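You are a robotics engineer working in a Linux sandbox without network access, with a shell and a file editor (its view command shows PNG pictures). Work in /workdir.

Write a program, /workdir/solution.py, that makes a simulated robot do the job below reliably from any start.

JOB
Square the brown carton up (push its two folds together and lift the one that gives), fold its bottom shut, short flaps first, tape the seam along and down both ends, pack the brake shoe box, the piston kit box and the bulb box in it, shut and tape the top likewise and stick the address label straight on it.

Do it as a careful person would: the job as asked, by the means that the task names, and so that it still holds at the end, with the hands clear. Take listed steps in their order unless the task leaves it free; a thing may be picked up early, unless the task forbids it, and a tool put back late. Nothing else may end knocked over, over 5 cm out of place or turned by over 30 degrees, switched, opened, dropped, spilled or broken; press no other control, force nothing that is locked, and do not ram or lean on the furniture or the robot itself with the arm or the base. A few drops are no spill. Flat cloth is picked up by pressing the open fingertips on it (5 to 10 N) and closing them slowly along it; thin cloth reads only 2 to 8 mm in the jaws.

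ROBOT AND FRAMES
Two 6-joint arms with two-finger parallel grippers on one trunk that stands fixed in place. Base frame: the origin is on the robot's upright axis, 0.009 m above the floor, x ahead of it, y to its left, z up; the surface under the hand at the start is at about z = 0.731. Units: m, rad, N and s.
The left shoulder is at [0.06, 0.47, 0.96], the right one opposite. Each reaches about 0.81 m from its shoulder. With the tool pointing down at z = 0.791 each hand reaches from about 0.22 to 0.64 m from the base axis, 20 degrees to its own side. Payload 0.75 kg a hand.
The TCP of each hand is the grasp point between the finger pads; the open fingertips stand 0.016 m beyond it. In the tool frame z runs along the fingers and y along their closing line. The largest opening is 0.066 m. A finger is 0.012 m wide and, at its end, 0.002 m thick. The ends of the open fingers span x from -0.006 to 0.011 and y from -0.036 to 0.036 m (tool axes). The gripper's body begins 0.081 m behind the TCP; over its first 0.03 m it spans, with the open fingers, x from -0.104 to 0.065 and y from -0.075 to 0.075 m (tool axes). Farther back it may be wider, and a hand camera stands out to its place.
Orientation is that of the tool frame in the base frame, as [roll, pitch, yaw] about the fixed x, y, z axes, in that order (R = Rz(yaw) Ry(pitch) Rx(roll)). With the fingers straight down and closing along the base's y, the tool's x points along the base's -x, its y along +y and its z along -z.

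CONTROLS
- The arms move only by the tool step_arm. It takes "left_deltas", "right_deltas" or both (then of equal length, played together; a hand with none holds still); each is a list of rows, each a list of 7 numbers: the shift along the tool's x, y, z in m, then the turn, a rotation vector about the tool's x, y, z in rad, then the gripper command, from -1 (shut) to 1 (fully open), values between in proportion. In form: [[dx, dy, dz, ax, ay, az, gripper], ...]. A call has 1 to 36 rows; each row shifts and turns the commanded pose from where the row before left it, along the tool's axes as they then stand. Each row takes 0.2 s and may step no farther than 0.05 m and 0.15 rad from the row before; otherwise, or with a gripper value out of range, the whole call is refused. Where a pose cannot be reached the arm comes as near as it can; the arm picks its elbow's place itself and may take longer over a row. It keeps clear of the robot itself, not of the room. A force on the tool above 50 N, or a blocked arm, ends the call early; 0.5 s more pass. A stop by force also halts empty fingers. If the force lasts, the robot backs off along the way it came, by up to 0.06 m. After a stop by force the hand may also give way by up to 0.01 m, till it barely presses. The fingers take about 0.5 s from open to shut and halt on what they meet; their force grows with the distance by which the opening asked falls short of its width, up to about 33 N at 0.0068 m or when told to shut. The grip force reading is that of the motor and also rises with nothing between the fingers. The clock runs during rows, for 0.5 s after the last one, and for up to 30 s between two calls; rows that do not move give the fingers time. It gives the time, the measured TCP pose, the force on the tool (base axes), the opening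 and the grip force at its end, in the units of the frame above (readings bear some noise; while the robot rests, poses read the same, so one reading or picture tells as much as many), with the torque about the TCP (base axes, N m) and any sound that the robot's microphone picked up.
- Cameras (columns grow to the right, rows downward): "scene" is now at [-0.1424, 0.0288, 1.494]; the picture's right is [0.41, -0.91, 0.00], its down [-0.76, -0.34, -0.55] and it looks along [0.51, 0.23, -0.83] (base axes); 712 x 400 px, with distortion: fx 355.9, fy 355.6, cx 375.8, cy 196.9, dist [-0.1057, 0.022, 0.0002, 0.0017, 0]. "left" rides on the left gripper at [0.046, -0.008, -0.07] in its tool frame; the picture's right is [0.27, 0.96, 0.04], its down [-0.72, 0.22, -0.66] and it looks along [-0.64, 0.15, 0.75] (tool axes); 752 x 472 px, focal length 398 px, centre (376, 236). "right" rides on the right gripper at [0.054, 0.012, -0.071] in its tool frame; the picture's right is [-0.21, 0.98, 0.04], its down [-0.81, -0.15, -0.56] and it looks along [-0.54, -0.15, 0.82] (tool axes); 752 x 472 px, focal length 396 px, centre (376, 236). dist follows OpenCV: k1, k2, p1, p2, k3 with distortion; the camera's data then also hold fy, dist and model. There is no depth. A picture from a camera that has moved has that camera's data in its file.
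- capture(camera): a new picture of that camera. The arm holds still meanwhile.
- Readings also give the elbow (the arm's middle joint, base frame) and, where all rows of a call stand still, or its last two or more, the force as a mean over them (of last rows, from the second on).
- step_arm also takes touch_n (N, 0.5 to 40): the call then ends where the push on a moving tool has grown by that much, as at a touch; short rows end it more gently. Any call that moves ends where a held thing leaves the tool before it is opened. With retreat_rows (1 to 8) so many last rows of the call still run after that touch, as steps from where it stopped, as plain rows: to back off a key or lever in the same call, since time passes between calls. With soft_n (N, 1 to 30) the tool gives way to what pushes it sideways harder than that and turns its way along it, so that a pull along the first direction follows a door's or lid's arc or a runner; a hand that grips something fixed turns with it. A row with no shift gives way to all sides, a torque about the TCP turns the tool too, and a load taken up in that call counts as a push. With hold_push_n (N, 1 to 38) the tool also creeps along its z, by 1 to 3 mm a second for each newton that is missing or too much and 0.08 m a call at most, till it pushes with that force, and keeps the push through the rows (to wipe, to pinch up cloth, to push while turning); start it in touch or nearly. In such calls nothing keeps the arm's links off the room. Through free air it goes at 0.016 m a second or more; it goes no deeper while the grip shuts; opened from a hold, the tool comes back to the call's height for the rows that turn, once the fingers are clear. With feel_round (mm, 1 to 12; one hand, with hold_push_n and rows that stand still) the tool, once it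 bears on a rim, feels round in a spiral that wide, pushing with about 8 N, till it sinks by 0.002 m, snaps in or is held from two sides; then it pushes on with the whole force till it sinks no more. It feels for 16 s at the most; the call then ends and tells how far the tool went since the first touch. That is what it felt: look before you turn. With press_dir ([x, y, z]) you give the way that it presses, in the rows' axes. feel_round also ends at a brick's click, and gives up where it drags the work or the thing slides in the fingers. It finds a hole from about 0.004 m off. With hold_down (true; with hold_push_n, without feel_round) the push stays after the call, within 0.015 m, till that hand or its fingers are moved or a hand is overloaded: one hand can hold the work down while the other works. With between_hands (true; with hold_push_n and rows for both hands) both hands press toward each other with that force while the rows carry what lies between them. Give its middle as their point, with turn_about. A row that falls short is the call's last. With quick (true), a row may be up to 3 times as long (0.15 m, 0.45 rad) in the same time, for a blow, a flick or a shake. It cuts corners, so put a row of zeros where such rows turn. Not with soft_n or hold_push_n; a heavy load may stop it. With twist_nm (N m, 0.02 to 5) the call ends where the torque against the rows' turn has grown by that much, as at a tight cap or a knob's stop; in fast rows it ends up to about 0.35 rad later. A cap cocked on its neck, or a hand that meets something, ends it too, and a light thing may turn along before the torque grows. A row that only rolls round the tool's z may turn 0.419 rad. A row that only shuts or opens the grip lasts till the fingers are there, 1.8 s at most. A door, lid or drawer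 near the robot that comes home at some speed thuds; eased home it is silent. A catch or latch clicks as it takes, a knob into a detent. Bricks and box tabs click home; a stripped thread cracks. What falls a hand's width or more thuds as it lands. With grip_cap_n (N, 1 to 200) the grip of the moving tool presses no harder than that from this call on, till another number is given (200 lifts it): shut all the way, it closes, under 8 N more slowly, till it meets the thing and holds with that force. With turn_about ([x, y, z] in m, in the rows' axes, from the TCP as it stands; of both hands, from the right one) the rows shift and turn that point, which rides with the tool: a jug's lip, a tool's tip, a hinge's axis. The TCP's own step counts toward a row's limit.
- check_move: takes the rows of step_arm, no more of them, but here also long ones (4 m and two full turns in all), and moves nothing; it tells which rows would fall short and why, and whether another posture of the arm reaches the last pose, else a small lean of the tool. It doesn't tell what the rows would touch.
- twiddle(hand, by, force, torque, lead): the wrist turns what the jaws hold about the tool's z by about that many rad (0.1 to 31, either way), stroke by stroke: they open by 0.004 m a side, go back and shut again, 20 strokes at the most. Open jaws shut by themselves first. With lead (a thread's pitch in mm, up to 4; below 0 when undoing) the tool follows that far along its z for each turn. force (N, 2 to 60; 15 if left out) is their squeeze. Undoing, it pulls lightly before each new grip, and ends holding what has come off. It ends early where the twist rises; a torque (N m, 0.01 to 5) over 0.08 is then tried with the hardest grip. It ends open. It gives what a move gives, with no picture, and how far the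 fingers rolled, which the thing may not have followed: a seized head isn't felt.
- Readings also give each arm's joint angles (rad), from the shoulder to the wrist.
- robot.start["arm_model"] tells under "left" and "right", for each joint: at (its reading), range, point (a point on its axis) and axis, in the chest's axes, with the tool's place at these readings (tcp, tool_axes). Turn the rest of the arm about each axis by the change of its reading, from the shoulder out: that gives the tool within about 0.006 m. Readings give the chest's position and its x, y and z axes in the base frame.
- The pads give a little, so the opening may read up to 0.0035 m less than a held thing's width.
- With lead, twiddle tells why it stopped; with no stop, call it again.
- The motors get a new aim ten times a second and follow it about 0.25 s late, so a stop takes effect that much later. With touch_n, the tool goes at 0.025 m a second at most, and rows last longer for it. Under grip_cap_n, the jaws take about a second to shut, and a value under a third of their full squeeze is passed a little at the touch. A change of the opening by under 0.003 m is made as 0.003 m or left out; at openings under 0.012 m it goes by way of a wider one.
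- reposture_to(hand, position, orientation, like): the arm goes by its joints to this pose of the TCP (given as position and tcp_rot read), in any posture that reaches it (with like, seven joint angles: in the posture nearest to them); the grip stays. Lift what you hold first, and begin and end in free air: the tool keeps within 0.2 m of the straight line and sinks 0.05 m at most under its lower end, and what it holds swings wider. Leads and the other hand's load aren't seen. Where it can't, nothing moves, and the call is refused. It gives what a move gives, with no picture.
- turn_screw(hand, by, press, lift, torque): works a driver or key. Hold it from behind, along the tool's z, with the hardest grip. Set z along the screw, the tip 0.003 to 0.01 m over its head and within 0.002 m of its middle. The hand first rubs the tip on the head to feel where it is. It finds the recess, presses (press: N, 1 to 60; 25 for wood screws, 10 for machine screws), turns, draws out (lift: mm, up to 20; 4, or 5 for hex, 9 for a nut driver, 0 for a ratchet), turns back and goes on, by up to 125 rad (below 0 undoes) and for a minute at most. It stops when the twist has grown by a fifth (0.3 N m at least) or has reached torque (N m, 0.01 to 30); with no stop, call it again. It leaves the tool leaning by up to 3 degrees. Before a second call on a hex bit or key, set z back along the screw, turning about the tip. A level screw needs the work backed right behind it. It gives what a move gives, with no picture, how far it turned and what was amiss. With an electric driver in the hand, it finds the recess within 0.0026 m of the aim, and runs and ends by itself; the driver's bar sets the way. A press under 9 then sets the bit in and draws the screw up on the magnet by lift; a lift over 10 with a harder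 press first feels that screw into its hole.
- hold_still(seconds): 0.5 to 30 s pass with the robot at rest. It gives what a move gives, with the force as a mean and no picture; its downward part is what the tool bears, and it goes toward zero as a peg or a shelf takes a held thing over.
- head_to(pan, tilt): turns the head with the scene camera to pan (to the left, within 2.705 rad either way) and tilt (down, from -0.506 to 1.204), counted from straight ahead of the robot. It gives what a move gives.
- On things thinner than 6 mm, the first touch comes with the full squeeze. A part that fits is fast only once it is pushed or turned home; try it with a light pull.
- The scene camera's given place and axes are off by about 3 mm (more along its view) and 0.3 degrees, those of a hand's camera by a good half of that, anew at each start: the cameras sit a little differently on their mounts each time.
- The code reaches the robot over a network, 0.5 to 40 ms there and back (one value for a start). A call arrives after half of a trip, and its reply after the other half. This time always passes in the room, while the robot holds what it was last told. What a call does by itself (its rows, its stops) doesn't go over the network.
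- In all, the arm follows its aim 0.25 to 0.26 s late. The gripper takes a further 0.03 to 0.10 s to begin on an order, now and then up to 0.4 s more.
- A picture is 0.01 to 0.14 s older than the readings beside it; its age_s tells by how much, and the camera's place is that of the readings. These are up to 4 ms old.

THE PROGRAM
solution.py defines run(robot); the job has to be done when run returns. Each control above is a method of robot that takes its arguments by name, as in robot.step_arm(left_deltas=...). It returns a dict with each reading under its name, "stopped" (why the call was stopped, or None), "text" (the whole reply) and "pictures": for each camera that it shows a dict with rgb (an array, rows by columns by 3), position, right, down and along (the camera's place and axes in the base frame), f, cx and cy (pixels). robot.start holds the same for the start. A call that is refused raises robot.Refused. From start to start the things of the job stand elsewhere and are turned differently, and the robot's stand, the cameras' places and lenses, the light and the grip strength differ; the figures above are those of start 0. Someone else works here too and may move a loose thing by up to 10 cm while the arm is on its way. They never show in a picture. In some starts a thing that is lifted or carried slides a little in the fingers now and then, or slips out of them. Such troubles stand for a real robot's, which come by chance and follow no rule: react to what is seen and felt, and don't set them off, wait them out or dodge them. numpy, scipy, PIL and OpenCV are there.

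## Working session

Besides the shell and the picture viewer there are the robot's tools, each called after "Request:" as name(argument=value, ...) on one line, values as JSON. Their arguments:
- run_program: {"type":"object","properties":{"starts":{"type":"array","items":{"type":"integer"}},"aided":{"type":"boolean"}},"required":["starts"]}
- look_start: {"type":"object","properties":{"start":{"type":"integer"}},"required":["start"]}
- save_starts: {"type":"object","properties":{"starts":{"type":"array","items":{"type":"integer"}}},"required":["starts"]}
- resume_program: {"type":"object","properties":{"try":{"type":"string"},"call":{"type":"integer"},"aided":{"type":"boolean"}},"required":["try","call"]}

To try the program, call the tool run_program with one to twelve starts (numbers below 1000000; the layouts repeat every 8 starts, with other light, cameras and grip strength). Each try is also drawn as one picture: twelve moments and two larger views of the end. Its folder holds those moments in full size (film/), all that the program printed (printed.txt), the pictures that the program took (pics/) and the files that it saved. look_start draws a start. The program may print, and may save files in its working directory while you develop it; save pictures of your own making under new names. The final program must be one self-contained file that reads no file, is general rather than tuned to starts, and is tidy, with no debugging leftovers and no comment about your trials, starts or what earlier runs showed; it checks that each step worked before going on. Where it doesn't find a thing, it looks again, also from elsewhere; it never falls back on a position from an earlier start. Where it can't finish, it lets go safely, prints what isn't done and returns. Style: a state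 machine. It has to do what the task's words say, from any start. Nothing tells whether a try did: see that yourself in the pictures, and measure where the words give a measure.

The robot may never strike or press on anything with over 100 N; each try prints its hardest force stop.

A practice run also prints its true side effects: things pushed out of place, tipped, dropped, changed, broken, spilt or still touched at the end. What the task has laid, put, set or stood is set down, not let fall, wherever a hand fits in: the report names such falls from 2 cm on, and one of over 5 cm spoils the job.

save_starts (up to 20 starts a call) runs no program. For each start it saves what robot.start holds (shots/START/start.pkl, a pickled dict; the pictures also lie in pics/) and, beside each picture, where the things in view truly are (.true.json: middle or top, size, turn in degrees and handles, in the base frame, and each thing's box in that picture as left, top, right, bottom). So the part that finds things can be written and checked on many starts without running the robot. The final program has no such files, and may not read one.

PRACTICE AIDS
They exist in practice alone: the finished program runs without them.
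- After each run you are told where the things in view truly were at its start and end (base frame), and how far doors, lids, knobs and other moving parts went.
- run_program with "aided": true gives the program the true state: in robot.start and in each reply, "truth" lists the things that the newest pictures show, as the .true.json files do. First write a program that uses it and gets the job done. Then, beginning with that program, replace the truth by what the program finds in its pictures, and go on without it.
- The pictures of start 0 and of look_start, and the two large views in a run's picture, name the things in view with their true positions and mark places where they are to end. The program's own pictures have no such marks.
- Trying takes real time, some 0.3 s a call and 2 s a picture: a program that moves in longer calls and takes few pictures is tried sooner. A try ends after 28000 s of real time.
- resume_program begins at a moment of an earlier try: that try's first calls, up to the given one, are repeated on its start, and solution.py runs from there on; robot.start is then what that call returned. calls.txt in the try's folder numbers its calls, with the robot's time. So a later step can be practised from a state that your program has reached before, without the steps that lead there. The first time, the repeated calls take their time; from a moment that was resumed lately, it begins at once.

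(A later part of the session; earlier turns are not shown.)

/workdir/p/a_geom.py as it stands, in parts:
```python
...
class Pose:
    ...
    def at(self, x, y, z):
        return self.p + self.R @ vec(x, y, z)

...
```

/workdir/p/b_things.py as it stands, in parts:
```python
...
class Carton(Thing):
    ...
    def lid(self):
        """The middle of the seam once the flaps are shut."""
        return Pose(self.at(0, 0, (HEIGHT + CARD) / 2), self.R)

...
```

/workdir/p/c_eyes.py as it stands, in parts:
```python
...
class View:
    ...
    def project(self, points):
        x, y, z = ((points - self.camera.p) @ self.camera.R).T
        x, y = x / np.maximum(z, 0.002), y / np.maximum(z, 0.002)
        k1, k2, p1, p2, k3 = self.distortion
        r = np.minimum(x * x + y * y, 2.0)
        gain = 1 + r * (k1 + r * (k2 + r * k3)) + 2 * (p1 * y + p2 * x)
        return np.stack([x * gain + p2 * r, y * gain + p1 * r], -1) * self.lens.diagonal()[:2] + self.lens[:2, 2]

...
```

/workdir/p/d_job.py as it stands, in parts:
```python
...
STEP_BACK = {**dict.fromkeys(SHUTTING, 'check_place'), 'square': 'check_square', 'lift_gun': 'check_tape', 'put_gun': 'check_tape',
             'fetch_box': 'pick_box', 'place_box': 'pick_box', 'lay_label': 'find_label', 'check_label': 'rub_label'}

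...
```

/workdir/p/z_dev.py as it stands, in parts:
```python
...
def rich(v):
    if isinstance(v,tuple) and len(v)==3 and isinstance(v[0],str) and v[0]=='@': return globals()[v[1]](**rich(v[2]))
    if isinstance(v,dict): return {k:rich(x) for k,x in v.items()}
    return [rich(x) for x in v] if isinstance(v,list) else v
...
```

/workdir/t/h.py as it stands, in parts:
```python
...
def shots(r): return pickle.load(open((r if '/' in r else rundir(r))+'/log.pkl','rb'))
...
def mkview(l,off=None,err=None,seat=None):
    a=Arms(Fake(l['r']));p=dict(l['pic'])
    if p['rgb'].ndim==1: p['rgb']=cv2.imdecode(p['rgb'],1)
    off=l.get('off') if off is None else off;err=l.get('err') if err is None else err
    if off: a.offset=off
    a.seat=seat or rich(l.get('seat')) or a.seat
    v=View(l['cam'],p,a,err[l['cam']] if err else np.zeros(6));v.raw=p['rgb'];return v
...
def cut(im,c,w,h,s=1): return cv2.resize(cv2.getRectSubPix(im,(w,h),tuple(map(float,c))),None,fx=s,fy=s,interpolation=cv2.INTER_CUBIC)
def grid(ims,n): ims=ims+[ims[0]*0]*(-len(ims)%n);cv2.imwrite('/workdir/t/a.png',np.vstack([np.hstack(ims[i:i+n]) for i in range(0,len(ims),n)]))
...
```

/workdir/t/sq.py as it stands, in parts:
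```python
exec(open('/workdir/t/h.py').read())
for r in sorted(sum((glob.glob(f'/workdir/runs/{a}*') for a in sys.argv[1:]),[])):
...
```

```bash
cd /workdir; ./LS 118 | grep -v hardest | cut -c1-200; grep -h given runs/118*/log.txt | cut -c9-15 | tr '\n' ' '
```

```text
118_start37: == 11 recover call 130 t=220
15:  STOP 60 stopped in row 6 (left hand): the arm was blocked (hand on something outside); the commanded pose is now the measured one
16:  [25] TROUBLE stopped in row 6 (left hand): the arm was blocked (hand on something outside); the commanded pose is now the measured one |
27:  STOP 87 stopped in row 4 (right hand): the force on the tool passed its limit at 50 N (the readings are from after the stop); the commanded pose is now the measured one
28:  [28] TROUBLE stopped in row 4 (right hand): the force on the tool passed its limit at 50 N (the readings are from after the stop); the commanded pose is now the measured one |
39:  STOP 114 stopped in row 7 (right hand): the force on the tool passed its limit at 50 N (the readings are from after the stop); the commanded pose is now the measured one
40:  [31] TROUBLE stopped in row 7 (right hand): the force on the tool passed its limit at 50 N (the readings are from after the stop); the commanded pose is now the measured one |
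47:  [33] TROUBLE the left hand cannot reach that far |
118_start39: == 50 recover call 655 t=1276
235:  [120] TROUBLE the label does not lie straight on the lid |
242:  [123] TROUBLE the label does not lie straight on the lid |
249:  [126] TROUBLE the label does not lie straight on the lid |
256:  [129] TROUBLE the label does not lie straight on the lid |
118_start42: == 46 recover call 610 t=1206
87:  note 239 ["left hand out of reach, approached as far as the arm can: row 4 (row 4: the arm would meet the robot's body; short by 0.003 m and 0.0 rad)"]
88:  note 242 ["left hand out of reach, approached as far as the arm can: row 3 (row 3: the arm would meet the robot's body; short by 0.003 m and 0.0 rad)"]
89:  note 245 ["left hand out of reach, approached as far as the arm can: row 1 (row 1: the arm would meet the robot's body; short by 0.003 m and 0.0 rad)"]
94:  [55] TROUBLE the carton has not come to its place |
243:  [124] look carto(467,-410,786,-9) by(50,-285,45) 96,95,88,104,90,90 0.21 | thud, thud, thud, thud
245:  [125] TROUBLE the carton is not to be seen as it should stand |
251:  [128] TROUBLE the carton is not to be seen as it should stand |
257:  [131] TROUBLE the carton is not to be seen as it should stand |
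118_start43: == 42 done call 571 t=1166
14:  STOP 62 stopped in row 31 (right hand): the arm was blocked (hand on something outside); the commanded pose is now the measured one
15:  [27] TROUBLE stopped in row 31 (right hand): the arm was blocked (hand on something outside); the commanded pose is now the measured one |
118_start44: == 48 done call 615 t=1236
14:  STOP 56 stopped in row 17 (left hand): the force on the tool passed its limit at 61 N (the readings are from after the stop); the commanded pose is now the measured one
15:  [23] TROUBLE stopped in row 17 (left hand): the force on the tool passed its limit at 61 N (the readings are from after the stop); the commanded pose is now the measured one |
72:  STOP 186 stopped in row 1 (right hand): the force on the tool passed its limit at 50 N (the readings are from after the stop); the commanded pose is now the measured one
73:  [41] TROUBLE stopped in row 1 (right hand): the force on the tool passed its limit at 50 N (the readings are from after the stop); the commanded pose is now the measured one r(308,-409,762) lag(0
118_start46: == 47 done call 606 t=1217
124:  [71] TROUBLE the brake shoe box has moved |
133:  [76] TROUBLE the brake shoe box has moved |
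142:  [81] TROUBLE the brake shoe box has moved |
118_start48: == 36 recover call 442 t=883
85:  [52] TROUBLE the tape does not run along the whole seam and down both ends |
106:  [60] TROUBLE the tape gun does not hang straight in the jaws r(590,-353,1112) lag(-1,0,1) F(1,1,1) w18 |
143:  [77] TROUBLE the tape does not run along the whole seam and down both ends |
164:  [85] TROUBLE the tape gun does not hang straight in the jaws r(590,-350,1111) lag(0,0,2) F(2,1,0) w17 |
118_start49: == 11 recover call 142 t=239
14:  STOP 62 stopped in row 12 (left hand): the force on the tool passed its limit at 62 N (the readings are from after the stop); the commanded pose is now the measured one
15:  [27] TROUBLE stopped in row 12 (left hand): the force on the tool passed its limit at 62 N (the readings are from after the stop); the commanded pose is now the measured one |
25:  STOP 88 stopped in row 12 (left hand): the force on the tool passed its limit at 67 N (the readings are from after the stop); the commanded pose is now the measured one
26:  [30] TROUBLE stopped in row 12 (left hand): the force on the tool passed its limit at 67 N (the readings are from after the stop); the commanded pose is now the measured one |
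36:  STOP 114 stopped in row 12 (left hand): the force on the tool passed its limit at 70 N (the readings are from after the stop); the commanded pose is now the measured one
37:  [33] TROUBLE stopped in row 12 (left hand): the force on the tool passed its limit at 70 N (the readings are from after the stop); the commanded pose is now the measured one |
47:  STOP 140 stopped in row 12 (left hand): the force on the tool passed its limit at 74 N (the readings are from after the stop); the commanded pose is now the measured one
48:  [36] TROUBLE stopped in row 12 (left hand): the force on the tool passed its limit at 74 N (the readings are from after the stop); the commanded pose is now the measured one |
-0.0001 0.00043 0.00046 0.00109 -0.0003 -0.0017 0.00082 -0.0007 0.00116 -0.0011 -0.0003 -0.0003 -0.0009 8.50363 -0.0001 
```

```bash
cd /workdir && export OPENBLAS_NUM_THREADS=1; for s in 39 42 46; do grep -A7 "lay_label call" runs/118_start$s/log.txt | sed -E 's/ F\([^)]*\)//g' | cut -c1-170 | head -8; done; cat > /tmp/e.py <<'E'
exec(open('/workdir/t/h.py').read())
ims=[]
for r in ('118_start39','118_start42','118_start46','118_start43'):
    L=shots(r);k=[i for i,l in enumerate(L) if rich(l['job'])['state']=='lay_label'][-1];c=rich(L[k]['job'])['carton']
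    for i in (k,k+1):
        v=mkview(L[i]);ims.append(cut(v.raw[...,::-1].copy(),v.project(c.lid().at(-.02,0,.02)),170,130,2.2))
grid(ims,4)
E
python3 /tmp/e.py
```

```text
== 38 lay_label call 512 t=1054
  [115] look carto(423,-131,785,-59) by(0,0,0) 89,90,95,113,90,90 0.99 | sq90 tb90 tf90 tl90 tr90 bro(489,-90,785)-60/90
  [116] look carto(423,-131,785,-60) by(1,0,0) 90,90,96,113,90,90 0.94 l(404,-96,947) lag(-1,0,-2) w0 | sq90 tb90 tf90 tl90 tr90 bro(489,-90,785)-60/90 confirm
  hangs 0.87820596 0.5116829
== 39 rub_label call 521 t=1068
  [118] look carto(423,-131,785,-60) by(0,0,0) 90,90,95,113,90,90 0.94 l(353,-12,926) lag(0,0,2) w8 | sq90 tb90 tf90 tl90 tr90 bro(489,-91,785)-60/90
== 40 check_label call 545 t=1109
  [119] look carto(423,-131,785,-59) by(0,0,0) 89,90,96,117,90,90 0.98 l(330,351,1118) lag(0,-1,2) w40 r(330,-350,1120) lag(0,0,0) w66 | sq90 tb90 tf90 tl90 tr90 bro(489,
== 40 lay_label call 554 t=1126
  [120] look carto(417,-125,786,-54) by(0,0,0) 87,90,88,104,90,90 0.97 | sq92 tb90 tf90 tl90 tr90 bro(476,-82,786)-55/90
  [121] look carto(417,-125,786,-54) by(1,0,0) 87,90,87,103,90,90 0.87 l(393,-92,947) lag(0,0,0) w0 | sq92 tb90 tf90 tl90 tr90 bro(476,-82,786)-55/90 confirm
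  hangs 0.99904794 0.6259575
== 41 rub_label call 563 t=1143
  [123] look carto(306,-2,786,-89) by(-111,123,-35) 94,90,88,104,90,90 0.30 l(336,-14,927) lag(-1,1,2) w8 | sq92 tb90 tf90 tr90 bro(270,47,668)-87/138
  [124] look carto(467,-410,786,-9) by(50,-285,45) 96,95,88,104,90,90 0.21 | thud, thud, thud, thud
  [125] look carto(464,-403,786,-8) by(48,-278,46) 95,94,88,104,90,90 0.20 |
== 44 lay_label call 571 t=1163
  [130] look carto(417,-124,787,-58) by(0,0,0) 88,90,94,110,90,90 1.00 | sq90 tb90 tf90 tl90 tr90 bro(476,-86,788)-58/90
  [131] look carto(418,-124,787,-58) by(1,0,0) 88,90,95,110,90,90 0.93 l(397,-91,948) lag(-1,0,0) w0 | sq90 tb90 tf90 tl90 tr90 bro(476,-86,788)-58/90 confirm
  hangs 1.033095 0.6248025
== 45 rub_label call 580 t=1177
  [133] look carto(412,-116,787,-57) by(-5,9,0) 89,90,94,109,90,90 0.95 l(343,-9,928) lag(0,1,3) w8 | sq90 tb90 tf90 tl90 tr90 bro(471,-77,788)-58/90
== 46 check_label call 604 t=1217
  [134] look carto(411,-115,787,-57) by(-1,1,0) 88,90,95,109,90,90 1.00 l(331,350,1119) lag(-1,0,1) w40 r(329,-349,1121) lag(1,-1,-1) w66 | sq90 tb90 tf90 tl90 tr90 bro(4
```

View /workdir/t/a.png

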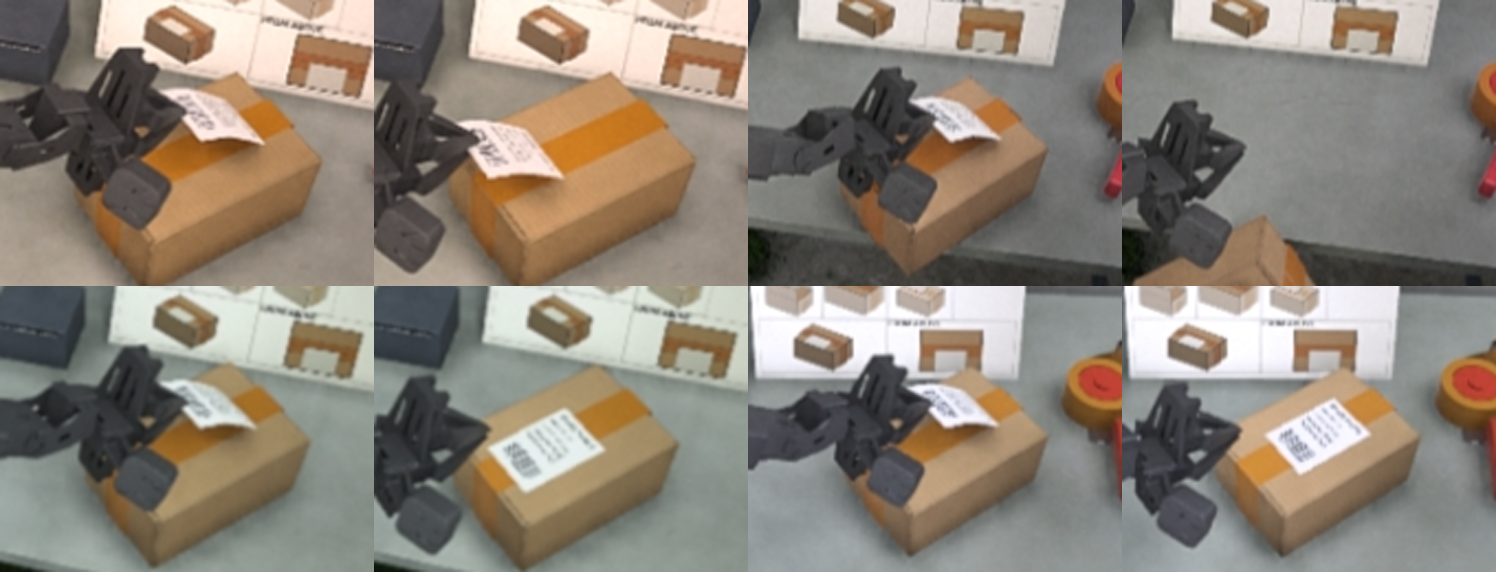

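```bash
cd /workdir && wc -l p/*.py && grep -n "    def \|^def \|^class " p/d_job.py
```

```text
  329 p/a_geom.py
  215 p/b_things.py
  332 p/c_eyes.py
  830 p/d_job.py
   63 p/z_dev.py
 1769 total
23:def clamp(middle, yaw, roll_deg, dips_deg, clearance, gap=0.043):
34:def pinch(carton, hand, side, angle_deg, gap=None):
42:def on_edge(flap, R):
47:def on_near_flap(carton, angle_deg, off=0.0):
52:def on_far_flap(carton, angle_deg, off=0.0, gap=0.0, lean_deg=14):
58:def gun_grip(gun, gap=None, hold=GUN_PICK):
64:def gun_raised(gun, share, hold):
70:def gun_at(lid, along, height, lean_deg):
77:def gun_beside(carton, droop, off=0.0, up=0.0):
83:def steepest_lean(lid, height):
85:    def margin(lean_deg):
91:def steady(lid, up):
97:def viewing(hand, target, aside_deg, dip_deg, roll_deg, away):
104:def box_grip(box, way, lean_deg, from_end, bite, dip_deg):
114:def box_slot(carton, slot, box, height):
122:class Job:
125:    def __init__(self, robot):
135:    def run(self):
148:    def recover(self):
167:    def let_go(self):
179:    def give_up(self):
185:    def look(self):
189:    def inspect(self, hand, thing, away=0.24):
195:    def rests_on(self, hand, pose):
199:    def held_gun(self):
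203:    def blocks(self, but=None):
206:    def survey(self):
229:    def square(self):
236:        def at_fold(hand, along, height, tilt_deg, aside, gap):
244:        def left(angle_deg, slide, off=0.0, up=0.0):
248:        def right(angle_deg, slide, off=0.0, up=0.0):
254:        def margin(slide):
260:        def opened(angle_deg, share=1.0, hands=HANDS, behind=0.0):
301:    def check_square(self):
307:    def stand(self):
311:    def true_up(self):
315:        def hands(clearance, up=0.0):
331:    def work_needs(self, carton):
338:    def free_place(self, carton, place, needs):
345:        def merit(change):
356:    def carry(self, place, first, last, needs=lambda carton: []):
369:        def hands(s, clearance, lift=0.0, squeeze=0):
396:    def fold_short(self):
401:        def push(angle_deg, force=0.0, off=0.0):
426:    def fold_far(self):
431:        def hold(up):
434:        def roll(a, b):
455:    def fold_near(self):
460:        def push(angle_deg, share=0.0, off=0.0):
483:    def hold_flaps(self):
487:        def push(s, force, off=0.0):
514:    def take_gun(self):
537:    def swing_gun(self, *poses):
544:    def right_gun(self):
558:    def tape(self):
565:        def at(along, height, lean_deg, push_u, push_z):
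569:        def roller():
572:        def roll(*key, step=0.005, rest=1, feel=None):
581:        def aside():
622:    def lift_gun(self):
632:    def put_gun(self):
644:    def check_tape(self):
655:    def tip_over(self):
660:    def set_upright(self):
661:        def needs(carton):
670:    def pick_box(self):
700:    def fetch_box(self):
705:        def merit(change):
721:    def place_box(self):
726:        def move(a, b, count, rest=1):
729:        def check(most_lag):
750:    def shift(self):
755:    def next_fold(self):
760:    def check_place(self):
765:    def take_label(self):
783:    def lay_label(self):
788:        def left(angle_deg, gap=0.0):
802:    def rub_label(self):
814:    def check_label(self):
821:    def find_label(self):
829:def run(robot):
```

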